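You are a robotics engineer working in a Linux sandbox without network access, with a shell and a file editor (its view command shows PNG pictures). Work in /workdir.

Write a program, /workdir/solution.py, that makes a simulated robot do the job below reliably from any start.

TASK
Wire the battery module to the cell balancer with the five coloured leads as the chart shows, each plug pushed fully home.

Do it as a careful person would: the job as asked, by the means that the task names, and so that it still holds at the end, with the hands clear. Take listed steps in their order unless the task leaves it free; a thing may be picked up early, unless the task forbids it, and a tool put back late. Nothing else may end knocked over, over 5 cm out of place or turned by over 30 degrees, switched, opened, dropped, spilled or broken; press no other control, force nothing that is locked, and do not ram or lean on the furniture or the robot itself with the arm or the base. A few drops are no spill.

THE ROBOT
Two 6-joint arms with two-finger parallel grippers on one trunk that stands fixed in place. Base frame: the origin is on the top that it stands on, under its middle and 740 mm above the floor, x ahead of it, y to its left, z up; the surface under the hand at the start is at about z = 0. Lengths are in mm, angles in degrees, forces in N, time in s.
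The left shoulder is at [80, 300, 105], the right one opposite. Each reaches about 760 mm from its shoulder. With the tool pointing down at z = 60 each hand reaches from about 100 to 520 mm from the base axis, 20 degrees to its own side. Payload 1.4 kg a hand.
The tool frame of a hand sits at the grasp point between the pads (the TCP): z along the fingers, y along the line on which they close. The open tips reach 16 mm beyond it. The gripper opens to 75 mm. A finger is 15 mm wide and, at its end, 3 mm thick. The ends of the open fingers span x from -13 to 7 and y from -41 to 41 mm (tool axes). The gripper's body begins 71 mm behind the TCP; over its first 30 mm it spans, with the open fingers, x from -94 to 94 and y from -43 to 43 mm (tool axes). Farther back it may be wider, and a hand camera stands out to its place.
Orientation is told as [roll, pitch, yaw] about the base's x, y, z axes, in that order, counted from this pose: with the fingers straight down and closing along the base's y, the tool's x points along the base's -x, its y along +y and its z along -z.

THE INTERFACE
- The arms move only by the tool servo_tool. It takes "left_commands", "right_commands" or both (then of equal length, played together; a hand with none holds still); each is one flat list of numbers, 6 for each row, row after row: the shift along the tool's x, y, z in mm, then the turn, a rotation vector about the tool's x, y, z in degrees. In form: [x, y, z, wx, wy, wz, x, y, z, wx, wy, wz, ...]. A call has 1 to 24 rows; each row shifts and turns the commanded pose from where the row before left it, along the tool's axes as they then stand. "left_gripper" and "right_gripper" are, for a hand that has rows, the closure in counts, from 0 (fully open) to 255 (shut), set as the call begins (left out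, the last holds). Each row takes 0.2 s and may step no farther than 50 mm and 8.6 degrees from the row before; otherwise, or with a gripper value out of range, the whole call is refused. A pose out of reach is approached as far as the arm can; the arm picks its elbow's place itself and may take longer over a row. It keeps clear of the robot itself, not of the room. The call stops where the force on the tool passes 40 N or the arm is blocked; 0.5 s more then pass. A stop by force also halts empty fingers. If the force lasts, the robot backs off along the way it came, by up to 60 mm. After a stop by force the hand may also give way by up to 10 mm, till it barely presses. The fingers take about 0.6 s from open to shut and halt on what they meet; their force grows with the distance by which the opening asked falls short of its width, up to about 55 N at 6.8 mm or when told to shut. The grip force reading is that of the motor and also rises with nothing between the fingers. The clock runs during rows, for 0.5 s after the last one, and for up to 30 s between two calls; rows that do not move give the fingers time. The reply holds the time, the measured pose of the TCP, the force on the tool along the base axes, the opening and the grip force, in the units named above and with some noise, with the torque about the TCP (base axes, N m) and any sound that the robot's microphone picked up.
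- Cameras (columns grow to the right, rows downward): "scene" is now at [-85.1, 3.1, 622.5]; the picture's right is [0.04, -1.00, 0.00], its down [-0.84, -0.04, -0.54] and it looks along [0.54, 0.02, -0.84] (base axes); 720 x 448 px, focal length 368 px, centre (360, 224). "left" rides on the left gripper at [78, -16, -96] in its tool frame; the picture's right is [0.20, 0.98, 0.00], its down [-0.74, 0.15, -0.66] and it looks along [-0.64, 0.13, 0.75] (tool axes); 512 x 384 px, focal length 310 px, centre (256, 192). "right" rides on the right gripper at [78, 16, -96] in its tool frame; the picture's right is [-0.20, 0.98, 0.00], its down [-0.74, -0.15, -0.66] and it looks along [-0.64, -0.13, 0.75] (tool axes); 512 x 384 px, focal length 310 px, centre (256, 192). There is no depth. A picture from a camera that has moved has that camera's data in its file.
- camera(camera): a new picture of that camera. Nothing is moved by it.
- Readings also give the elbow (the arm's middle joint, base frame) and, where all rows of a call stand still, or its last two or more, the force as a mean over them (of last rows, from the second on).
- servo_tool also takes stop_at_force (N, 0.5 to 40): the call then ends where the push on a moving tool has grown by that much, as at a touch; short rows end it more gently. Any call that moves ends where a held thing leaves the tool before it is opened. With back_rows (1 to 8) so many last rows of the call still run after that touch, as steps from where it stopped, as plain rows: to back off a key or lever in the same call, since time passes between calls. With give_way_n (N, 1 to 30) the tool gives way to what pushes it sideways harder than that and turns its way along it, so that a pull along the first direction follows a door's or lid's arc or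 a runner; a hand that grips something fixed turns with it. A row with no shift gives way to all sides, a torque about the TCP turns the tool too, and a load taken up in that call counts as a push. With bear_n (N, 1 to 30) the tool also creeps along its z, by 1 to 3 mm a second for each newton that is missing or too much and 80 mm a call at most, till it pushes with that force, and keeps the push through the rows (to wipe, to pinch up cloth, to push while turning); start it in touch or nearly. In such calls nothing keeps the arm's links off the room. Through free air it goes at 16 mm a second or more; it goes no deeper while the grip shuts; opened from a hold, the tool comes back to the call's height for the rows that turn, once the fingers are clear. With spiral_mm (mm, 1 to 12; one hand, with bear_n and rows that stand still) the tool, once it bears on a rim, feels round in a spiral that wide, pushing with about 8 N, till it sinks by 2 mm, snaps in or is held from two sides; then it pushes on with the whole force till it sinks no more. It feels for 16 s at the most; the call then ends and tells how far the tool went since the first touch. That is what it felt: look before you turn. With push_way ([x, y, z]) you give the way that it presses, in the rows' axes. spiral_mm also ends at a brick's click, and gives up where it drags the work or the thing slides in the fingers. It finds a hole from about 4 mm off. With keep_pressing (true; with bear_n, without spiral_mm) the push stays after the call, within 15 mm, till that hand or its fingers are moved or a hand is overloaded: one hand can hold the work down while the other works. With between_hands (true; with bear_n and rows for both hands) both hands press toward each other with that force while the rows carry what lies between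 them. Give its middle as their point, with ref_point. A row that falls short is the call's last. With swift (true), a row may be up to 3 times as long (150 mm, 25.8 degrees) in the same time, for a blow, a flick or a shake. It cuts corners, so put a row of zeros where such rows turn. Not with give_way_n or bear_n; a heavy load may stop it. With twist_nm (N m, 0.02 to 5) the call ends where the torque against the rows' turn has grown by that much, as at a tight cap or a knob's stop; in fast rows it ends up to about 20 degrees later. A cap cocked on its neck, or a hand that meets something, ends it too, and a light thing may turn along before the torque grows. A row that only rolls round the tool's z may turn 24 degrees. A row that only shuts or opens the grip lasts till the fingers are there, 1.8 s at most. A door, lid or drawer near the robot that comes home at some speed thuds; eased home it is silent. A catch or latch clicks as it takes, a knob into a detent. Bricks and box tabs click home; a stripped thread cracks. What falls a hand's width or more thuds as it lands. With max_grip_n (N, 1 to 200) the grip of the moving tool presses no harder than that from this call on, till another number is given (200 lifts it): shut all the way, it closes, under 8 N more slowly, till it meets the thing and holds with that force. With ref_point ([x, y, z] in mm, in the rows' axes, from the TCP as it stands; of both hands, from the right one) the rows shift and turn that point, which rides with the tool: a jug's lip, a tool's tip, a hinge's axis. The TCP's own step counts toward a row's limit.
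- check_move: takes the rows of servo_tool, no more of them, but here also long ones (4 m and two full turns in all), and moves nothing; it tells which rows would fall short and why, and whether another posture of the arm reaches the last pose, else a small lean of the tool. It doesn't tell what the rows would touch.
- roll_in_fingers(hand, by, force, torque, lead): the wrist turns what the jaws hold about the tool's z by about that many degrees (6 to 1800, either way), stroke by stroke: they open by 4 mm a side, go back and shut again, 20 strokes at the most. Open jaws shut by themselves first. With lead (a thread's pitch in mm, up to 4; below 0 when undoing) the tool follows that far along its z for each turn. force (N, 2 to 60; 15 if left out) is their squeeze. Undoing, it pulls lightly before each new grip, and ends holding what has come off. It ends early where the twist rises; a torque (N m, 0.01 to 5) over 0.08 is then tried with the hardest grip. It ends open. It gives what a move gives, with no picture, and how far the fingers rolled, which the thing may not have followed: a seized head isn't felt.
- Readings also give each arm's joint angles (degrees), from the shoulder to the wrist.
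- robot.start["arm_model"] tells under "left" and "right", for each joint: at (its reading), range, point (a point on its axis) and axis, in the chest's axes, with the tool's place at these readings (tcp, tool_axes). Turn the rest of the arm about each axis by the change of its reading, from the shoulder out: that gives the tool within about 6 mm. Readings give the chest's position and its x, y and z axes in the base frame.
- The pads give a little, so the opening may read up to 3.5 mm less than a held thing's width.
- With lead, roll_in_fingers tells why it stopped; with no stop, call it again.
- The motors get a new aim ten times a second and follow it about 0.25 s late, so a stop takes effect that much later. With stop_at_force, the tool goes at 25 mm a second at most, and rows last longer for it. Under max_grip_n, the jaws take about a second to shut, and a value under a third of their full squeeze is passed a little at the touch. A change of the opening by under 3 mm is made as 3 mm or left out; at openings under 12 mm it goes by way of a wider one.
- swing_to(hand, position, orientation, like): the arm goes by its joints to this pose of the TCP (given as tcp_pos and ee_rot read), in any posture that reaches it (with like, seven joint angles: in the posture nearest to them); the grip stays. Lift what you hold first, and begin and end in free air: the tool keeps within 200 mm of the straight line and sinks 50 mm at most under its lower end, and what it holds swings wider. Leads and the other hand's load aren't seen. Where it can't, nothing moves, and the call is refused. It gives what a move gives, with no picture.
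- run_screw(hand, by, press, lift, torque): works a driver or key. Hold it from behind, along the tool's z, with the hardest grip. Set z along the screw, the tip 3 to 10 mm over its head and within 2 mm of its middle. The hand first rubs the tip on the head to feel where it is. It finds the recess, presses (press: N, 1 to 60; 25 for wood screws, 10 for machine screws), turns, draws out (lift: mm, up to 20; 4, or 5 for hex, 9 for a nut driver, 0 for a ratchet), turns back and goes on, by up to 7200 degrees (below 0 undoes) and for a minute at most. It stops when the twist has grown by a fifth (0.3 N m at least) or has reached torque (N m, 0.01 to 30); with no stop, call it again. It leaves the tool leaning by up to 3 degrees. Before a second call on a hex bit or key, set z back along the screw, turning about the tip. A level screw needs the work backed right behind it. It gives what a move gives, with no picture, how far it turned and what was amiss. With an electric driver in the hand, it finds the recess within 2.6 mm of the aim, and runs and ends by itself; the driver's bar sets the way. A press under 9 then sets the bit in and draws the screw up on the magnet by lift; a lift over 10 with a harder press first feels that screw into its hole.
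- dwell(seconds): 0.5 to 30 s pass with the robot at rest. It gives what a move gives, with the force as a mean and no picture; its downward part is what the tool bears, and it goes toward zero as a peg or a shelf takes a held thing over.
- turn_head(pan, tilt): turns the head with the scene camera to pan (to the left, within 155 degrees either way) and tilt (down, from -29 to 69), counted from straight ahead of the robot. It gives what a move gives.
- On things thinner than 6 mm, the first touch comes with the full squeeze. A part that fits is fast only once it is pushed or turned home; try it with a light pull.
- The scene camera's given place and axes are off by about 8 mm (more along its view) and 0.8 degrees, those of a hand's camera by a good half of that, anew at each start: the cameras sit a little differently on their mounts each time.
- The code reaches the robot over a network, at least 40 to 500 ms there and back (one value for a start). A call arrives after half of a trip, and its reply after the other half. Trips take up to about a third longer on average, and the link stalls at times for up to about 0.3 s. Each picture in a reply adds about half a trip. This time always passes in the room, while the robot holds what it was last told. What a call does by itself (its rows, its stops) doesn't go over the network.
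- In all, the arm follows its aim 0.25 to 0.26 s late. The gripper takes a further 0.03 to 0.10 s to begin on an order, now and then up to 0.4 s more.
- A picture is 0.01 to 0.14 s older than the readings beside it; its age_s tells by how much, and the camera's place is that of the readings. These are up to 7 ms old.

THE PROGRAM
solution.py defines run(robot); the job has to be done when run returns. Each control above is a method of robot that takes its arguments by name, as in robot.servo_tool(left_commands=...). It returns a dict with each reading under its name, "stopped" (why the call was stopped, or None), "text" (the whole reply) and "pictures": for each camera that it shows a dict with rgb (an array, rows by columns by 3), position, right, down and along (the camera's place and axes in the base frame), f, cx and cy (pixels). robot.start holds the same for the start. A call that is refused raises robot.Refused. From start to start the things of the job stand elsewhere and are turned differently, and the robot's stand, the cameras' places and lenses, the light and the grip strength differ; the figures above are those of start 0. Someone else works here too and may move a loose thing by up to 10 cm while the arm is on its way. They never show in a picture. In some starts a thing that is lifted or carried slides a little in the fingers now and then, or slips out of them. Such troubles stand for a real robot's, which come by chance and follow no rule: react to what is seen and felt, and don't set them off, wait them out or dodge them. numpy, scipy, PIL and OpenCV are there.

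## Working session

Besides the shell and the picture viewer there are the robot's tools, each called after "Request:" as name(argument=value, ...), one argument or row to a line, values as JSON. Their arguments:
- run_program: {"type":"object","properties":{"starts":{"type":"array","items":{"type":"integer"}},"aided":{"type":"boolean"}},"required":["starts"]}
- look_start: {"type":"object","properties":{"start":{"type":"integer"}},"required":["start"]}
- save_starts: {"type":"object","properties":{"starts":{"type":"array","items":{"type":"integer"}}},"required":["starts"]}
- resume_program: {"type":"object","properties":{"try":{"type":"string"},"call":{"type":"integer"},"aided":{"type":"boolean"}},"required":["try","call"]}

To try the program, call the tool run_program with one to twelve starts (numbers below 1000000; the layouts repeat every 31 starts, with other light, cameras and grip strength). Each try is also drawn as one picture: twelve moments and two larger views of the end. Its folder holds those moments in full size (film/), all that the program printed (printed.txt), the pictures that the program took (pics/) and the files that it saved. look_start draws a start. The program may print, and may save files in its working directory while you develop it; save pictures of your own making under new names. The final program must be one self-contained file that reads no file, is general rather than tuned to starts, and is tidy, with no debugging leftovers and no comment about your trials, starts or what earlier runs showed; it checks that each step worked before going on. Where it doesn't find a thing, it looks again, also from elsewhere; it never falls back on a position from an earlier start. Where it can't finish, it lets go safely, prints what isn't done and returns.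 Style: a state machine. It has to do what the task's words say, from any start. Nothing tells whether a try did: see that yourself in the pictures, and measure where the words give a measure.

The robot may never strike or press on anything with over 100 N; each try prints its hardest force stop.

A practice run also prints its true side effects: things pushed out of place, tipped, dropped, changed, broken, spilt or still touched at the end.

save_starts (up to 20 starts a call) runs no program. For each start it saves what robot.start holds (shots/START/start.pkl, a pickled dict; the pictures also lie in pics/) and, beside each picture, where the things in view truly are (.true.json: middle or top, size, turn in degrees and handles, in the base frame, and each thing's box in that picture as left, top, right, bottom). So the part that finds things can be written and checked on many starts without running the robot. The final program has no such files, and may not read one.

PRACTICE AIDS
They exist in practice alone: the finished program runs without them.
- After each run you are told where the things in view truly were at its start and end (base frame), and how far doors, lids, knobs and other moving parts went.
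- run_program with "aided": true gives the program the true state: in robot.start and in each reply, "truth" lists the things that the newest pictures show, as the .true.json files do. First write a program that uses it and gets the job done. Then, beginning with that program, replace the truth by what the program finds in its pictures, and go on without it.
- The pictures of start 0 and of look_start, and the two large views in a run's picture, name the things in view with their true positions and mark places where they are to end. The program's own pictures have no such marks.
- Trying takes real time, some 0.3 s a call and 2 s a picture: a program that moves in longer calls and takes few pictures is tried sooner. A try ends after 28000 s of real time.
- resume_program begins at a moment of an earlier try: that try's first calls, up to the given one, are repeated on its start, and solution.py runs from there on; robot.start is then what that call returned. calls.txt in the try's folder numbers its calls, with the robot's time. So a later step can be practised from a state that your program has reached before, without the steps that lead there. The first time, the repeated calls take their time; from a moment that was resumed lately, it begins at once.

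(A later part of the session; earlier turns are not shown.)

```bash
cd /workdir && cat src/e_job.py
```

```text
# ---------------------------------------------------------------- job

PITCH, STEEP_PITCH, FLAT_PITCH = radians([45, 10, 53])
PICK_WIDTH, RELEASE_WIDTH, DRAW_WIDTH, HELD_WIDTH = 23, 19, 28, 10.8
CARRY_HEIGHT, SHED_HEIGHT, STANDOFF = 75, 170, 16
PICK_LEANS, PUSH_LEANS = radians([0, 6, -6, 12, -12]), radians([0, 15, -15, 30, -30, 42, -42])
DRAW_PITCHES, DRAW_YAWS = radians([10, 28, 44]), radians([0, 25, -25])
ENOUGH_FORCE = 32
# Poses from which to look at a lying plug: the tool's pitch in degrees, and how far back and up from the grip.
GLANCES = ((25, 25, 60), (25, 50, 70), (35, 30, 55), (25, 25, 100), (44, 35, 45), (25, 25, 130), (35, 0, 110))
# Aims for the pin, aside and up from the middle of the hole.
ENTRY_TRIALS = ((0, 0.3), (0, 0.3), (0, 2.2), (0, -1.6), (1.8, 1.2), (-1.8, -0.6), (0, 4.4), (0, -4),
                (-1.8, 1.2), (1.8, -0.6), (0, 6.6), (0, -6.4))
# Forces with which to feel for the hole. A pin that is in sinks by GIVE between them; one on the rim reads DEPTH_ON_RIM.
PROBES, GIVE, DEPTH_ON_RIM, SURELY_IN = (4, 10), 3.5, 1, 9
# Pushes along the socket, aside and up.
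PUSHES = ((15, 0, 0), (20, 0, 0), (24, 0, 0), (27, 0, 0), (30, 0, 0), (32, 0, 0), (5, 0, 0), (31, 0, -3), (31, 3, 0), (31, -3, 0), (31, 0, 3))
MOST_FELT = 36
# A plug that stands out by less than the first gap is home, by less than the second it is past its snap.
HOME_GAP, SNAP_GAP = 0.7, 2.5

# A plug on the table, the top view that shows it, its cable, and whether it is seen itself or only that cable.
Loose = namedtuple("Loose", "colour place top cable seen")
# Plugging: take the plug that lies at `place` with this grip, and push it into a box with the hand leaning.
Plugging = namedtuple("Plugging", "cost colour place hand box lean pitch grip glance")
# Pressing: take a new hold of a plug that sticks in its socket, and push it home.
Pressing = namedtuple("Pressing", "cost colour place hand box lean pitch")
# Drawing: take hold of a lead at `place`, and lay that part of it down at `goal`. The grips are those at either end.
Drawing = namedtuple("Drawing", "cost colour place hand goal grips")
# A way to shift a lead from a hold to a goal, with the places where its loose plugs will then lie.
Shift = namedtuple("Shift", "cost hold goal places by_barrel")


def cheapest(tasks):
    return min(tasks, key=lambda task: task.cost, default=None)


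@functools.cache
def held(pitch):
    """A plug in the tool frame."""
    return inv(grip_on_plug(pitch)) @ pose(-1.7 * Z)


def boot_of(plug):
    return apply(plug, -(BARREL + BOOT) * X)


def loose(colour, place, top, seen=True):
    return Loose(colour, place, top, [(length, frame) for length, frame in top.follow_cable(colour, boot_of(place)) if length < 170], seen)


def area_of(points):
    return cv2.convexHull(np.array(points, np.float32)[:, :2].copy())


def cover(areas, plug, stations=(-10, -BARREL, -55)):
    """1 if a part of a plug lies in one of the areas of the table, 0 if it is well outside them all."""
    points = apply(plug, np.outer(stations, X))[:, :2].tolist()
    return ramp(max((cv2.pointPolygonTest(area, point, True) for area in areas for point in points), default=-np.inf), -24, 0)


def trailed(plug, length, hold, goal):
    """Where a plug comes to lie when its cable is towed from a hold that far behind it."""
    start = barrel = apply(plug, -BARREL / 2 * X)
    reach = max(norm(start - hold), 0.88 * (length + BARREL / 2 + BOOT))
    for point in np.linspace(hold, goal, 10):
        barrel = point + (barrel - point) * min(1, reach / (norm(barrel - point) + 1e-6))
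    turned = wrapped(bearing_of(barrel - goal) - heading_of(plug)) * ramp(norm(barrel - start), 0, 50)
    return upright(*barrel[:2], heading_of(plug) + turned, PLUG_RADIUS) @ pose(BARREL / 2 * X)


def with_other_end(lead):
    return itertools.zip_longest(lead, lead[::-1] if len(lead) > 1 else ())


class Planner:
    """Works out which plug to take next, with which hand and how."""

    def __init__(self, world, arms, rows):
        self.world, self.arms, self.rows = world, arms, rows
        self.stuck, self.failed_holds, self.failed_pushes = [], [], []

    def open_boxes(self, colour):
        return [name for name in BOXES if self.rows[colour] not in self.world.seated[name]]

    def plugged_boxes(self, colour):
        return [name for name in BOXES if name not in self.open_boxes(colour)]

    def socket(self, colour, box):
        return self.world.socket(box, self.rows[colour])

    def failures_at(self, colour, place):
        return [task for task in self.failed_holds if task.colour == colour and distance(task.place, place) < 15]

    def failures_in(self, colour, box):
        return [task for task in self.failed_pushes if (task.colour, task.box) == (colour, box)]

    def penalty(self, hand, colour, place):
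        return sum(300 + 300 * (task.hand == hand) for task in self.failures_at(colour, place))

    def aside(self, frame):
        """How far to the left of the middle between the boxes a thing lies."""
        return apply(inv(self.world.box("balancer")), frame[:3, 3])[1] - BOXES["balancer"].width / 2

    def likeliest(self, colour, sightings):
        """The loose plugs of a colour among sightings from several pictures; those that can never be taken count for less."""
        rated = [(sighting.merit - 0.1 * len(self.failures_at(colour, sighting.frame)), sighting.frame, top) for sighting, top in sightings]
        kept = []
        for merit, place, top in sorted(rated, key=lambda entry: -entry[0]):
            if merit > 0.42 and all(distance(place, plug.place) > 22 for plug in kept):
                kept.append(loose(colour, place, top))
        return kept[:len(self.open_boxes(colour))]

    def hidden_end(self, colour, lead, top):
        """Where a plug that isn't seen has to be, found by following the cable from the other end; None if that can't be done."""
        starts = [boot_of(plug.place) for plug in lead] + [top.shown_at(boot_of(self.socket(colour, box))) for box in self.plugged_boxes(colour)]
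        cable = top.follow_cable(colour, starts[0] if starts else top.points[top.layers[colour] == top.layers[colour].max()][0])
        return loose(colour, cable[-1][1] @ upright(-BARREL - BOOT, 0, np.pi), top, False) if cable else None

    # ---- the order of work

    def arch(self, colour, boxes=BOXES):
        """Corners of the part of the table over which a lead hangs when it is plugged into these boxes."""
        sockets = [self.socket(colour, box) for box in boxes]
        return [(1 - share) * apply(near, -out * X) + share * apply(far, -out * X)
                for near, far in zip(sockets, sockets[::-1]) for share, out in ((0, 0), (0, 80), (0.4, 145))]

    def arches(self, but):
        """The areas under the leads that are plugged in. A plug that lies there can't be lifted without lifting them too."""
        return [area_of(self.arch(colour, boxes)) for colour in COLOURS if colour != but and (boxes := self.plugged_boxes(colour))]

    def order(self, leads):
        """The order of colours in which the fewest leads get under an earlier one; a lead that is begun comes first."""
        @functools.cache
        def covers(earlier, colour):
            arch, lying = self.arch(earlier), [frame[:3, 3] for plug in leads[earlier] for _, frame in plug.cable]
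            return [max((cover([area_of(area)], plug.place) for plug in leads[colour]), default=0) for area in (arch, arch + lying)]

        def cost(colour, earlier):
            fenced, brushed = np.transpose([covers(other, colour) for other in earlier])
            return fenced.max() + 0.1 * brushed.sum() + len(earlier) * (20 * len(self.plugged_boxes(colour)) + 0.01 * len(leads[colour]))

        return min(itertools.permutations(leads), key=lambda order: sum(cost(order[rank], order[:rank]) for rank in range(1, len(order))))

    def upset(self, plug, box, other):
        """How much plugging one end of a lead upsets its other end: by passing over it, twisting, covering or dragging it."""
        socket = self.socket(plug.colour, box)
        passes_over = (self.aside(other.place) - self.aside(plug.place)) * (self.aside(other.place) - self.aside(socket)) < 0
        twists = (self.aside(other.place) > self.aside(plug.place)) == (self.aside(socket) > 0)
        return (passes_over + 0.35 * twists + 0.4 * cover([area_of(self.arch(plug.colour, [box]))], other.place)
                + ramp(distance(other.place, socket), 200, 380))

    def tasks(self, colour, lead):
        """What to do with a lead, the best first: draw it clear if an end of it lies badly, else plug an end in."""
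        boxes, arches = self.open_boxes(colour), self.arches(colour)
        pushes = {box: self.easiest_pushes(colour, box) for box in boxes}
        pluggings = [{box: task for box in boxes if (task := self.plugging(plug, box, pushes[box]))} for plug in lead]
        awkward = [not tasks or bool(self.failures_at(colour, plug.place)) or cover(arches, plug.place) > 0.75 for plug, tasks in zip(lead, pluggings)]
        if any(awkward):
            yield self.drawing(lead, awkward, {hand for box in boxes for hand in pushes[box]})
        rated = []
        for (plug, other), tasks, later in zip(with_other_end(lead), pluggings, pluggings[::-1]):
            for box, task in tasks.items():
                second = min((second.cost for name, second in later.items() if name != box), default=700)
                rated.append((task.cost + (second + 500 * self.upset(plug, box, other) if other else 0), task))
        yield min(rated, key=lambda entry: entry[0], default=(0, None))[1]

    # ---- ways to do it

    def ways_to_push(self, arm, colour, box, pitches):
        """The leans and pitches in which a hand can plug a socket, each with its effort; a leaning wrist can push harder."""
        socket, failed = self.socket(colour, box), [task for task in self.failures_in(colour, box) if task.hand == arm.hand]
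        for lean, pitch in itertools.product(PUSH_LEANS, pitches):
            home = socket @ rolled(lean) @ inv(held(pitch))
            postures = (arm.reaches(shifted(home, rise * Z - back * socket[:3, 0]), RELEASE_WIDTH, 4.5)
                        for back, rise in ((0, 0), (PIN + STANDOFF, 0), (PIN + STANDOFF, CARRY_HEIGHT - SOCKET_HEIGHT)))
            postures = list(itertools.takewhile(lambda q: q is not None, postures))
            if len(postures) == 3:
                weakness = max(ENOUGH_FORCE - arm.strength(postures[0], socket[:3, 0], held(pitch)[:3, 3]), 0)
                penalty = sum(60 + 200 * ((task.lean, task.pitch) == (lean, pitch)) for task in failed)
                yield 15 * weakness + 40 * abs(lean) + 100 * (pitch - PITCH) + penalty, lean, pitch

    def easiest_pushes(self, colour, box, pitches=(PITCH,)):
        return {hand: push for hand, arm in self.arms.items() if (push := min(self.ways_to_push(arm, colour, box, pitches), default=None))}

    @staticmethod
    def way_to_take(arm, plug):
        """A grip on a lying plug and a posture from which to look at it first, or None."""
        grips = (grip_on_plug(PITCH, lean, PICK_WIDTH) for lean in PICK_LEANS)
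        grip = next((grip for grip in grips if all(arm.reaches(shifted(plug @ grip, rise * Z), PICK_WIDTH) is not None for rise in (0, 26))), None)
        for pitch, back, rise in GLANCES if grip is not None else ():
            glance = arm.reaches(shifted(plug @ pose(-back * X) @ grip_on_plug(radians(pitch)), rise * Z), PICK_WIDTH, 10)
            if glance is not None:
                return grip, glance
        return None

    def plugging(self, plug, box, pushes):
        middle = (plug.place[1, 3] + self.socket(plug.colour, box)[1, 3]) / 2
        return cheapest(Plugging(effort - 0.1 * self.arms[hand].side * middle + self.penalty(hand, plug.colour, plug.place),
                                 plug.colour, plug.place, hand, box, lean, pitch, *way)
                        for hand, (effort, lean, pitch) in pushes.items()
                        if plug.seen and (way := self.way_to_take(self.arms[hand], plug.place)))

    def pressing(self, colour, box):
        return cheapest(Pressing(effort, colour, self.socket(colour, box), hand, box, lean, pitch)
                        for hand, (effort, lean, pitch) in self.easiest_pushes(colour, box, (PITCH, FLAT_PITCH)).items())

    # ---- drawing a lead clear

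    def within_span(self, colour, point, span):
        return all(norm(boot_of(self.socket(colour, box)) - point) < span for box in self.plugged_boxes(colour))

    def easily_taken(self, place, hands):
        """Whether a hand can take a plug there, even if it comes to lie a little turned."""
        places = [place] + [place @ pose(-40 * X) @ upright(0, 0, angle) @ pose(30 * X) for angle in radians([15, -15])]
        return any(all(self.way_to_take(self.arms[hand], place) for place in places) for hand in hands)

    def drawbacks(self, plug):
        """A function that tells what speaks against a place for a plug."""
        arches, boxes, surroundings = self.arches(plug.colour), self.world.boxes(), grid(range(-50, 20, 5), range(-20, 21, 5), 0)

        def cost(place):
            gap = min(box_gap(BOXES[name], frame, place[:3, 3]) for name, frame in boxes.items())
            askew = abs(wrapped(heading_of(place) - heading_of(boxes["balancer"])))
            return (500 * cover(arches, place, (5, -BARREL, -55)) + 500 * plug.top.clutter(apply(place, surroundings), plug.colour)
                    + 150 * ramp(gap, 80, 20) + 80 * max(askew - 1, 0))
        return cost

    def effort_to_hold(self, plug, hold):
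        crowd = plug.top.clutter(apply(hold, grid(range(-12, 13, 4), (-18, -14, -10, 10, 14, 18), 0)))
        return 400 * crowd + 800 * cover(self.arches(plug.colour), hold, (10, -10))

    def swings(self, plug, other=None):
        """Ways to lay a plug elsewhere by its barrel. It swings about a point of its cable, and keeps off the lead's other end."""
        hold, here, drawbacks = plug.place @ pose(GRIP_PLACE * X), plug.place[:3, 3], self.drawbacks(plug)
        pivot = ([apply(plug.place, -130 * X)] + [frame[:3, 3] for length, frame in plug.cable if 50 < length < 110])[-1]
        other_leg = np.array([other.place[:3, 3]] + [frame[:3, 3] for length, frame in other.cable if length < 90] if other else [1e3 * Z])
        effort = self.effort_to_hold(plug, hold) + (drawbacks(other.place) if other else 0)
        for spot in here + grid(*[np.arange(-175, 176, 25)] * 2, 0):
            swing = wrapped(bearing_of(spot - pivot) - heading_of(plug.place))
            if norm(spot - here) > 30 and abs(swing) < radians(110) and self.within_span(plug.colour, spot, LEAD_SPAN - 20):
                cost = (effort + 0.5 * norm(spot - here) + max(norm(here - pivot) - norm(spot - pivot), 0)
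                        + 400 * ramp(cdist(np.linspace(here, spot, 20)[5:], other_leg).min(), 25, 12))
                for bend in radians([0, 20, -20]):
                    place = upright(*spot[:2], heading_of(plug.place) + 1.2 * swing + bend, PLUG_RADIUS)
< truncated lines 246-447 >
... pressings = (planner.pressing(colour, box) for colour, box in planner.stuck if len(planner.failures_in(colour, box)) < 8)
        tasks = (task for colour in planner.order(leads) for task in planner.tasks(colour, leads[colour]))
        self.task = next(filter(None, itertools.chain(pressings, tasks)), None)
        if not self.task:
            raise Setback("no plug can be taken")
        return {Plugging: self.approach, Pressing: self.regrip, Drawing: self.draw_clear}[type(self.task)]

    def draw_clear(self):
        arm, task = self.arm, self.task
        start, end = task.place @ task.grips[0], task.goal @ task.grips[1]
        arm.travel(arm.near(shifted(start, 45 * Z), arm.solve(start)), DRAW_WIDTH)
        arm.run_up(shifted(start, 20 * Z), -Z, FINGER_TIP)
        for rise in (8, -5):
            arm.creep(FINGER_TIP, shifted(start, rise * Z))
        arm.grip(SHUT)
        rise = 24 if arm.width() > PLUG_RADIUS else 12
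        last = arm.solve(end)
        stops = [arm.near(arm.raised(start, rise)), arm.near(arm.raised(end, rise, last), last)]
        try:
            arm.tug(arm.path(stops + [arm.near(shifted(end, 2 * Z), last)]))
        except HeldBack:
            arm.travel(arm.near(shifted(start, 15 * Z)))
            raise
        self.planner.failed_holds.append(task)
        self.setbacks += 1
        return self.withdraw

    # ---- taking it

    def approach(self):
        arm, world, task = self.arm, self.world, self.task
        arm.travel(task.glance, PICK_WIDTH)
        view, missed = self.look(arm.hand)
        if missed and not self.planner.failures_at(task.colour, task.place):
            raise Setback(f"the {missed[0]} isn't where it was seen")
        top = TopView(view, world.boxes(), task.place[:2, 3] - 110, task.place[:2, 3] + 110)
        near = [sighting.frame for sighting in top.plugs(task.colour)
                if np.all(np.abs(apply(inv(task.place), sighting.frame[:3, 3])) < (32, 20, 1)) and sighting.frame[:3, 0] @ task.place[:3, 0] > 0.8]
        if not world.find_lying_plug(view, task.colour, *((near[0], 0.4) if near else (task.place, 0.65))):
            raise Setback("the plug isn't where it was seen")
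        if tilt_of(world.plug()) < radians(-6) and not self.planner.failures_at(task.colour, task.place):
            raise Setback("the plug lies on another lead")
        return self.grasp

    def grasp(self):
        arm, world = self.arm, self.world

        def at_plug(rise):
            plug = world.plug()
            tilt = min(tilt_of(plug), radians(14)) * (tilt_of(plug) > radians(5))
            return shifted(upright(*plug[:2, 3], heading_of(plug), PLUG_RADIUS) @ tilted(tilt) @ self.task.grip, rise * Z)

        arm.run_up(at_plug(26), -Z, FINGER_TIP)
        view = world.hand_view(arm.hand)
        world.insist(lambda least_hits: world.fit_loose_plug(view, least_hits), "plug", World.NUDGED)
        for rise in (14, 3, -4):
            arm.creep(FINGER_TIP, at_plug(rise))
        self.close_on_plug()
        return self.lift

    def close_on_plug(self):
        along = (inv(self.arm.tool() @ held(self.task.pitch)) @ self.world.plug())[0, 3]
        self.arm.grip(SHUT)
        self.check_hold()
        self.world.expect_plug(self.task.colour, held(self.task.pitch) @ pose(along * X), World.HELD, self.arm.hand)

    def check_hold(self):
        if abs(self.arm.width() - HELD_WIDTH) > 1.2:
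            raise Setback("the fingers don't have the barrel")

    def lift(self):
        """Raise the plug; if a lead hangs over it, draw it back first, so that its pin doesn't hook that lead."""
        arm, world = self.arm, self.world
        plug, low = arm.tool() @ world.plug(), shifted(arm.tool(), 6 * Z)
        covered, onward = cover(self.planner.arches(self.task.colour), plug, (PIN, 0)) > 0.2, plug[:3, 0] * (1, 1, 0)
        backs = [shifted(low, -length * onward) for length in (42, 30, 20) if covered] + [shifted(low, 15 * Z - 12 * onward)]
        back = next((back for back in backs if arm.reaches(back, HELD_WIDTH, 4) is not None), shifted(low, 15 * Z))
        raised = arm.solve(arm.raised(back, CARRY_HEIGHT - (back @ world.plug())[2, 3]), arm.joints())
        arm.follow(arm.path([arm.near(back), self.task.glance if raised is None else raised]))
        return self.carry

    def shed(self):
        """Lift the plug high with its pin pointing up, so that other leads slide off its boot."""
        arm, self.has_shed = self.arm, True
        plug = arm.tool() @ self.world.plug()
        for tilt in radians([35, 25, 12, 0, -15]):
            tool = plug @ pose(rotation=turn(-tilt * Y)) @ inv(self.world.plug())
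            q = arm.solve(arm.raised(tool, SHED_HEIGHT - plug[2, 3]), arm.joints())
            if q is not None and all(arm.clearance(step, HELD_WIDTH) > 4 for step in arm.path([q])):
                arm.tug(arm.path([q]))
                break
        return self.carry

    def carry(self):
        self.arm.travel(self.arm.solve(self.tool_at(-STANDOFF - 4, 0, CARRY_HEIGHT - SOCKET_HEIGHT)))
        self.look_at_socket()
        return self.enter

    # ---- plugging it in

    def tool_at(self, depth, aside=0.0, up=0.0):
        """The tool's pose with the pin's tip this deep in the socket."""
        return self.socket() @ pose((depth - PIN, aside, up)) @ rolled(self.task.lean) @ inv(self.world.plug())

    def pin(self):
        """The pin's tip in the tool frame."""
        return apply(self.world.plug(), PIN * X)

    def tip(self):
        """The pin's tip in the socket's frame."""
        return apply(inv(self.socket()) @ self.arm.tool(), self.pin())

    def push(self, depth, force, aside=0.0, up=0.0):
        return self.arm.push(self.tool_at(depth, aside, up), self.socket()[:3, :3] @ force, self.world.plug()[:3, 3])

    def look_at_socket(self):
        world, box = self.world, self.task.box
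        self.check_hold()
        view = world.hand_view(self.arm.hand)
        if not world.insist(lambda least_hits: world.fit_box(view, box, least_hits), box, World.BOX_SHOVED):
            raise Setback("the socket isn't where it was seen")
        slip = inv(held(self.task.pitch)) @ world.plug()
        if abs(slip[0, 3]) > 8 or not radians(-8) < tilt_of(slip) < radians(14):
            raise Setback("the plug has slipped in the fingers")

    def enter(self):
        arm = self.arm
        arm.heard_snap, self.at_socket = False, True
        for aim in ENTRY_TRIALS:
            arm.run_up(self.tool_at(-STANDOFF, *aim), self.socket()[:3, 0], self.pin())
            for depth in (-9, -4):
                self.look_at_socket()
                arm.creep(self.pin(), self.tool_at(depth, *aim))
            arm.creep(self.pin(), self.tool_at(0, *aim), self.tool_at(8, *aim))
            if self.feel_hole(aim):
                return self.push_home
        raise Setback("the pin didn't find the hole")

    def feel_hole(self, aim):
        """Whether the pin is in: it sinks further as the push grows, or it won't come out. If not, it has been drawn back."""
        arm, depths = self.arm, []
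        for force in PROBES:
            self.push(8 + force / 2, (force, 0, 0), *aim)
            depths.append(self.tip()[0])
            if arm.leans_on_something() and depths[0] < SURELY_IN:
                raise Setback("the hand touches a box")
            if depths[0] < DEPTH_ON_RIM:
                break
        if arm.heard_snap or depths[0] > SURELY_IN + 2 or (depths[-1] - depths[0] > GIVE and depths[-1] > SURELY_IN):
            return True
        arm.move(self.tool_at(min(depths[0], 3) - 11, *np.clip(self.tip()[1:], -2.5, 2.5)), free=False)
        if self.tip()[0] > depths[0] - 2:
            return True
        self.world.plug_base = self.world.plug_base @ pose(0.7 * np.clip(DEPTH_ON_RIM - depths[0], -5, 5) * X)
        return False

    def push_home(self):
        """Push harder step by step until the plug snaps in, and then once more."""
        most = np.inf
        for force, aside, up in PUSHES:
            force, snapped = min(force, most), self.arm.heard_snap
            if not self.push(min(PIN + 3, self.tip()[0] + 5), (force, aside, up)):
                if self.tip()[0] < 5:
                    raise Setback("the push was stopped, and the pin has come out")
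                break
            if not (self.arm.heard_snap or -5 < (rolled(self.task.lean)[:3, :3].T @ self.tip())[2] < 9):
                raise Setback("the pin has slid off the socket")
            if snapped or self.arm.leans_on_something():
                break
            most = force + MOST_FELT - self.arm.felt()
        return self.let_go

    def let_go(self):
        arm, world, task = self.arm, self.world, self.task
        world.holder = None
        world.seated[task.box].add(self.planner.rows[task.colour])
        if not arm.heard_snap:
            print(f"The {task.colour} plug hasn't snapped into the {task.box} yet.")
            self.planner.stuck.append((task.colour, task.box))
            self.planner.failed_pushes.append(task)
            self.setbacks += 1
        if task.box == "module":
            world.belief.loosen("module", (1.5, 1, 0.012))
        for _ in range(2):
            arm.relax()
        arm.grip(closure_for(RELEASE_WIDTH))
        inward, _, up = (self.socket() @ rolled(task.lean))[:3, :3].T
        off = shifted(arm.tool(), 20 * up - 6 * inward)
        arm.move(off, arm.raised(shifted(off, -20 * inward), 45))
        self.park(arm.hand)
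        return self.survey

    def regrip(self):
        """Take a new hold of a plug that isn't home."""
        arm, world, task = self.arm, self.world, self.task

        def at_plug(rise, plug):
            return plug @ rolled(task.lean) @ pose(rise * Z) @ inv(held(task.pitch))

        self.at_socket = True
        arm.travel(arm.solve(at_plug(35, self.socket() @ pose(-25 * X))), PICK_WIDTH)
        view, _ = self.look(arm.hand)
        gap = world.plug_gap(view, task.colour, self.socket())
        if gap is None and any(isinstance(other, Pressing) for other in self.planner.failures_in(task.colour, task.box)):
            self.unseat(task.colour, task.box)
        if gap is None:
            raise Setback("the plug can't be made out in its socket")
        plug = self.socket() @ pose(-gap * X)
        arm.run_up(at_plug(20, plug), -(plug @ rolled(task.lean))[:3, 2], FINGER_TIP)
        for rise in (9, 0):
            arm.creep(FINGER_TIP, at_plug(rise, plug))
        self.close_on_plug()
        self.unseat(task.colour, task.box)
        if gap < SNAP_GAP:
            self.planner.failed_pushes.append(task)
        arm.heard_snap = gap < SNAP_GAP
        self.push(PIN - gap + 4, (22 if arm.heard_snap else 10, 0, 0))
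        return self.push_home

    def unseat(self, colour, box):
        self.world.seated[box].discard(self.planner.rows[colour])
        self.planner.stuck = [other for other in self.planner.stuck if other != (colour, box)]

    def gaps_in(self, box):
        """For each colour, how far its plug stands out of a box in the pictures that show it; nothing if no hand can look."""
        world, gaps = self.world, []
        for arm in sorted(self.arms.values(), key=lambda arm: -arm.side * world.box(box)[1, 3]):
            for aside in (35, -35, 0) if len(gaps) < 2 else ():
                view = self.go_and_look(arm.hand, world.box(box) @ pose((-45, aside, 135), tool_attitude(STEEP_PITCH)))
                if view:
                    gaps.append([world.plug_gap(view, colour, self.planner.socket(colour, box)) for colour in COLOURS])
            self.park(arm.hand)
        return {colour: [gap for gap in seen if gap is not None] for colour, seen in zip(COLOURS, zip(*gaps))}

    def inspect(self):
        """Look at every plug once more, since work on one lead may have pulled at another."""
        planner = self.planner
        for box in BOXES:
            for colour, gaps in self.gaps_in(box).items():
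                pressings = sum(isinstance(task, Pressing) for task in planner.failures_in(colour, box))
                if (np.median(gaps) if gaps else SNAP_GAP) > min(HOME_GAP * (1 + pressings), SNAP_GAP + 0.1):
                    print(f"The {colour} plug doesn't look home in the {box}.")
                    planner.stuck.append((colour, box))
        self.setbacks += bool(planner.stuck)
        return self.survey if planner.stuck else None

    # ---- getting out of trouble

    def recover(self):
        if not self.task:
            for hand in HANDS:
                self.arms[hand].relax()
                self.park(hand)
            return self.survey if self.planner else self.study_bench
        self.arm.relax()
        holding = self.world.holder and self.arm.width() > 3
        if holding and isinstance(self.trouble, HeldBack) and not (self.has_shed or self.at_socket):
            return self.shed
        (self.planner.failed_pushes if self.at_socket else self.planner.failed_holds).append(self.task)
        if holding:
            depth, *offset = self.tip()
            return self.let_go if depth > 5 and norm(offset) < 5 else self.set_down
        self.world.holder = None
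        return self.withdraw

    def set_down(self):
        """Lay the plug on an open place or, if the hand is caught, back where it was."""
        arm, task = self.arm, self.task
        caught = isinstance(self.trouble, HeldBack) and not self.at_socket
        shifts = [] if caught else sorted(self.planner.swings(loose(task.colour, task.place, self.top)), key=lambda shift: shift.cost)
        place = next((shift.places[0] for shift in shifts[:200] if self.planner.easily_taken(shift.places[0], [arm.hand])), task.place)
        spot = upright(*place[:2, 3], heading_of(place), PLUG_RADIUS) @ (self.planner.way_to_take(arm, place) or [grip_on_plug(PITCH)])[0]
        with contextlib.suppress(Setback):
            if self.tip()[0] > -10:
                arm.move(shifted(arm.tool(), -15 * self.socket()[:3, 0]), free=False)
            arm.move(arm.raised(arm.tool(), max(CARRY_HEIGHT - arm.tool()[2, 3], 0)), free=False)
            arm.travel(arm.solve(shifted(spot, 50 * Z)))
        below = shifted(arm.tool(), (spot[2, 3] + 1 - arm.tool()[2, 3]) * Z)
        self.world.holder = None
        if arm.reaches(below, PICK_WIDTH, 0) is not None:
            arm.move(below, free=False)
        return self.withdraw

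    def withdraw(self):
        arm = self.arm
        arm.grip(closure_for(PICK_WIDTH))
        if arm.tool()[2, 3] < 90:
            arm.move(arm.raised(arm.tool(), 95 - arm.tool()[2, 3]))
        self.park(arm.hand)
        return self.survey

    def give_up(self):
        self.world.holder = None
        for hand, arm in self.arms.items():
            with contextlib.suppress(Setback, self.robot.Refused):
                arm.grip(closure_for(PICK_WIDTH))
                self.park(hand)


def run(robot):
    Job(robot).run()
```

```bash
cd /workdir && sed -n 205,420p src/e_job.py
```

```text
        return cheapest(Pressing(effort, colour, self.socket(colour, box), hand, box, lean, pitch)
                        for hand, (effort, lean, pitch) in self.easiest_pushes(colour, box, (PITCH, FLAT_PITCH)).items())

    # ---- drawing a lead clear

    def within_span(self, colour, point, span):
        return all(norm(boot_of(self.socket(colour, box)) - point) < span for box in self.plugged_boxes(colour))

    def easily_taken(self, place, hands):
        """Whether a hand can take a plug there, even if it comes to lie a little turned."""
        places = [place] + [place @ pose(-40 * X) @ upright(0, 0, angle) @ pose(30 * X) for angle in radians([15, -15])]
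        return any(all(self.way_to_take(self.arms[hand], place) for place in places) for hand in hands)

    def drawbacks(self, plug):
        """A function that tells what speaks against a place for a plug."""
        arches, boxes, surroundings = self.arches(plug.colour), self.world.boxes(), grid(range(-50, 20, 5), range(-20, 21, 5), 0)

        def cost(place):
            gap = min(box_gap(BOXES[name], frame, place[:3, 3]) for name, frame in boxes.items())
            askew = abs(wrapped(heading_of(place) - heading_of(boxes["balancer"])))
            return (500 * cover(arches, place, (5, -BARREL, -55)) + 500 * plug.top.clutter(apply(place, surroundings), plug.colour)
                    + 150 * ramp(gap, 80, 20) + 80 * max(askew - 1, 0))
        return cost

    def effort_to_hold(self, plug, hold):
        crowd = plug.top.clutter(apply(hold, grid(range(-12, 13, 4), (-18, -14, -10, 10, 14, 18), 0)))
        return 400 * crowd + 800 * cover(self.arches(plug.colour), hold, (10, -10))

    def swings(self, plug, other=None):
        """Ways to lay a plug elsewhere by its barrel. It swings about a point of its cable, and keeps off the lead's other end."""
        hold, here, drawbacks = plug.place @ pose(GRIP_PLACE * X), plug.place[:3, 3], self.drawbacks(plug)
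        pivot = ([apply(plug.place, -130 * X)] + [frame[:3, 3] for length, frame in plug.cable if 50 < length < 110])[-1]
        other_leg = np.array([other.place[:3, 3]] + [frame[:3, 3] for length, frame in other.cable if length < 90] if other else [1e3 * Z])
        effort = self.effort_to_hold(plug, hold) + (drawbacks(other.place) if other else 0)
        for spot in here + grid(*[np.arange(-175, 176, 25)] * 2, 0):
            swing = wrapped(bearing_of(spot - pivot) - heading_of(plug.place))
            if norm(spot - here) > 30 and abs(swing) < radians(110) and self.within_span(plug.colour, spot, LEAD_SPAN - 20):
                cost = (effort + 0.5 * norm(spot - here) + max(norm(here - pivot) - norm(spot - pivot), 0)
                        + 400 * ramp(cdist(np.linspace(here, spot, 20)[5:], other_leg).min(), 25, 12))
                for bend in radians([0, 20, -20]):
                    place = upright(*spot[:2], heading_of(plug.place) + 1.2 * swing + bend, PLUG_RADIUS)
                    crowded = ramp(cdist(apply(place, np.outer((PIN, -BARREL), X)), other_leg).min(), 45, 20)
                    yield Shift(cost + 80 * abs(bend) + 200 * crowded + drawbacks(place), hold, place @ pose(GRIP_PLACE * X),
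                                [place] + ([other.place] if other else []), True)

    def tows(self, plug, other):
        """Ways to tow a lead by the cable behind a plug. The plugs trail after the hand, also from under other leads."""
        drawbacks = self.drawbacks(plug)
        for length, hold in plug.cable:
            effort, here = self.effort_to_hold(plug, hold), hold[:3, 3]
            ends = [(plug.place, length)] + ([(other.place, CABLE - length)] if other else [])
            for way, heading in itertools.product(range(50, 231, 30), radians(range(0, 360, 15))):
                spot = apply(upright(*here[:2], heading, PLUG_RADIUS), way * X)
                if (spot - here) @ (plug.place[:3, 3] - here) > 0.35 * way * norm(plug.place[:3, 3] - here):
                    continue
                places = [trailed(*end, here, spot) for end in ends]
                turned = wrapped(bearing_of(places[0][:3, 3] - spot) - bearing_of(plug.place[:3, 3] - here))
                crowded = ramp(distance(*places), 35, 15) if other else 0
                cramped = ramp(min(norm(spot[:2] - POSTS, axis=1) - POST_RADII), 130, 50)
                cost = effort + 0.5 * way + 200 * crowded + 100 * cramped + 400 * plug.top.clutter(np.linspace(here, spot, 40)[8:])
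                if self.within_span(plug.colour, spot, LEAD_SPAN - length):
                    yield Shift(cost + sum(map(drawbacks, places)), hold, upright(*spot[:2], heading_of(hold) + turned, PLUG_RADIUS), places, False)

    def ways_to_hold(self, colour, hold):
        """The hands and grips with which a lead can be taken hold of, each with its cost and posture, the best first."""
        ways = []
        for (hand, arm), pitch, flip, yaw in itertools.product(self.arms.items(), DRAW_PITCHES, (0, np.pi), DRAW_YAWS):
            grip = upright(0, 0, flip) @ pose(-GRIP_PLACE * X) @ grip_on_plug(pitch)
            q = arm.reaches(hold @ upright(0, 0, yaw) @ grip, DRAW_WIDTH, 10)
            ways += [] if q is None else [(self.penalty(hand, colour, hold) + 60 * pitch + 150 * abs(yaw), arm, grip, yaw, q)]
        return sorted(ways, key=lambda way: way[0])

    @staticmethod
    def drawings_for(colour, shift, ways_to_hold):
        for (cost, arm, grip, yaw, q), last_yaw in itertools.product(ways_to_hold, DRAW_YAWS[:1 if shift.by_barrel else 3]):
            grips = [upright(0, 0, angle) @ grip for angle in (yaw, last_yaw)]
            end = arm.reaches(shift.goal @ grips[1], DRAW_WIDTH, 10)
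            if end is not None and np.abs(end - q).max() < radians(150) and all(arm.clearance(step, DRAW_WIDTH) > 8 for step in arm.line(q, end)):
                yield Drawing(cost + 100 * abs(last_yaw), colour, shift.hold, arm.hand, shift.goal, grips)

    def drawing(self, lead, awkward, hands):
        """The best way to shift a lead so that its plugs can be taken by one of these hands; None if there is none."""
        @functools.cache
        def easily_taken(x, y, heading):
            return self.easily_taken(upright(15 * x, 15 * y, heading / 6, PLUG_RADIUS), hands)

        shifts, colour, holds, best = [], lead[0].colour, {}, Drawing(2500, *[None] * 5)
        for (plug, other), flags in zip(with_other_end(lead), (awkward, awkward[::-1])):
            for shift in itertools.chain(self.tows(plug, other), self.swings(plug, other) if plug.seen else ()):
                left_lying = [flag and distance(end.place, place) < 25 for flag, end, place in zip(flags, (plug, other), shift.places)]
                shifts.append(shift._replace(cost=shift.cost + 200 * sum(left_lying) + 400 * (sum(left_lying) == sum(flags))))
        for shift in sorted(shifts, key=lambda shift: shift.cost)[:700]:
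            if shift.cost > best.cost - 10:
                break
            if id(shift.hold) not in holds:
                holds[id(shift.hold)] = self.ways_to_hold(colour, shift.hold)
            cost = shift.cost + min((way[0] for way in holds[id(shift.hold)]), default=np.inf)
            for place in shift.places:
                cost += 300 * (cost < best.cost and not easily_taken(*np.round([*place[:2, 3] / 15, 6 * heading_of(place)])))
            task = next(self.drawings_for(colour, shift, holds[id(shift.hold)]), None) if cost < best.cost else None
            if task and task.cost + cost - holds[id(shift.hold)][0][0] < best.cost:
                best = task._replace(cost=task.cost + cost - holds[id(shift.hold)][0][0])
        return best if best.hand else None


class Job:
    """The state machine. Each state does one step, checks it, and returns the next state."""
    MOST_SETBACKS = 40

    def __init__(self, robot):
        self.robot, self.world = robot, World(robot)
        self.arms = {hand: Arm(self.world, hand) for hand in HANDS}
        self.planner, self.task, self.top, self.trouble = None, None, None, None
        self.setbacks, self.has_shed, self.at_socket = 0, False, False

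    def run(self):
        state = self.clear_view
        while state:
            try:
                state = state()
            except (Setback, self.robot.Refused) as trouble:
                print(f"{state.__name__}: {trouble}")
                self.trouble, self.setbacks = trouble, self.setbacks + 1
                state = self.recover if self.setbacks < self.MOST_SETBACKS + 4 else self.give_up
        self.report()

    @property
    def arm(self):
        return self.arms[self.task.hand]

    def socket(self):
        return self.planner.socket(self.task.colour, self.task.box)

    def report(self):
        missing = [(colour, name) for colour in COLOURS for name in (self.planner.open_boxes(colour) if self.planner else BOXES)]
        missing += self.planner.stuck if self.planner else []
        print("Not done: " + ", ".join(f"{colour} lead to the {name}" for colour, name in missing) if missing else "All ten plugs are home.")

    def turn_head(self, pan, tilt):
        self.world.readings = self.robot.turn_head(pan=pan, tilt=tilt)

    def look(self, hand):
        """A picture from a hand, and the boxes that should be in it but are not."""
        view = self.world.hand_view(hand)
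        return view, [name for name in BOXES if self.world.fit_box(view, name) == 0]

    def go_and_look(self, hand, target):
        """Look from a pose; None if the hand can't get there."""
        arm = self.arms[hand]
        q = arm.reaches(target, PICK_WIDTH, 12)
        path = None if q is None else arm.route(q, PICK_WIDTH)
        if path is None:
            return None
        arm.follow(path, closure_for(PICK_WIDTH))
        view, _ = self.look(hand)
        return view

    def park(self, hand):
        arm = self.arms[hand]
        if np.abs(arm.joints() - arm.parked()).max() > radians(5):
            arm.travel(arm.parked())

    # ---- getting ready

    def clear_view(self):
        for hand, arm in self.arms.items():
            x, y, _ = arm.tool()[:3, 3]
            raised = arm.solve(pose((x - 60, y, 165), tool_attitude(radians(25))))
            arm.follow(arm.path([raised, arm.parked()]))
            self.world.fit_fingers(hand)
        return self.study_bench

    def study_bench(self):
        for pan, tilt in ((0, 38), (-15, 34), (15, 42), (0, 28)):
            self.turn_head(pan, tilt)
            view = self.world.scene_view()
            if all([self.world.find_box(view, name) for name in ("balancer", "module")]):
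                rows = read_chart(view, self.world.box("balancer"))
                if rows:
                    self.planner = Planner(self.world, self.arms, rows)
                    self.turn_head(0, 57)
                    return self.calibrate_hands
        print("The boxes or the chart could not be made out.")
        return None

    def look_at_box(self, hand, name, pitch):
        """A picture of a box and the table before it, or None."""
        views = (self.go_and_look(hand, self.world.box(name) @ pose((-back, 0, 100), tool_attitude(pitch))) for back in (110, 70))
        return next(filter(None, views), None)

    def calibrate_hands(self):
        for hand, name in zip(HANDS, BOXES):
            self.look_at_box(hand, name, radians(35))
            self.park(hand)
        return self.survey

    # ---- choosing the next plug

    def views_of_table(self):
        """Top views of the table, each with the least merit of a sighting in it: from the head, the hands, the head turned aside."""
        world = self.world
        view = world.scene_view()
        world.fit_box(view, "balancer")
        if not world.find_box(view, "module"):
            raise Setback("the module isn't in sight")
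        self.top = TopView(view, world.boxes(), (60, -560), (700, 560))
        yield self.top, 0.5
        for pan in (35, -35):
            self.turn_head(pan, 57)
            view = world.scene_view()
            self.turn_head(0, 57)
            yield TopView(view, world.boxes(), (0, -700), (750, 700)), 0.6
        for hand, name in zip(HANDS, BOXES):
            view, middle = self.look_at_box(hand, name, STEEP_PITCH), world.box(name)[:2, 3]
            top = view and TopView(view, world.boxes(), middle - 200, middle + 200)
            self.park(hand)
```

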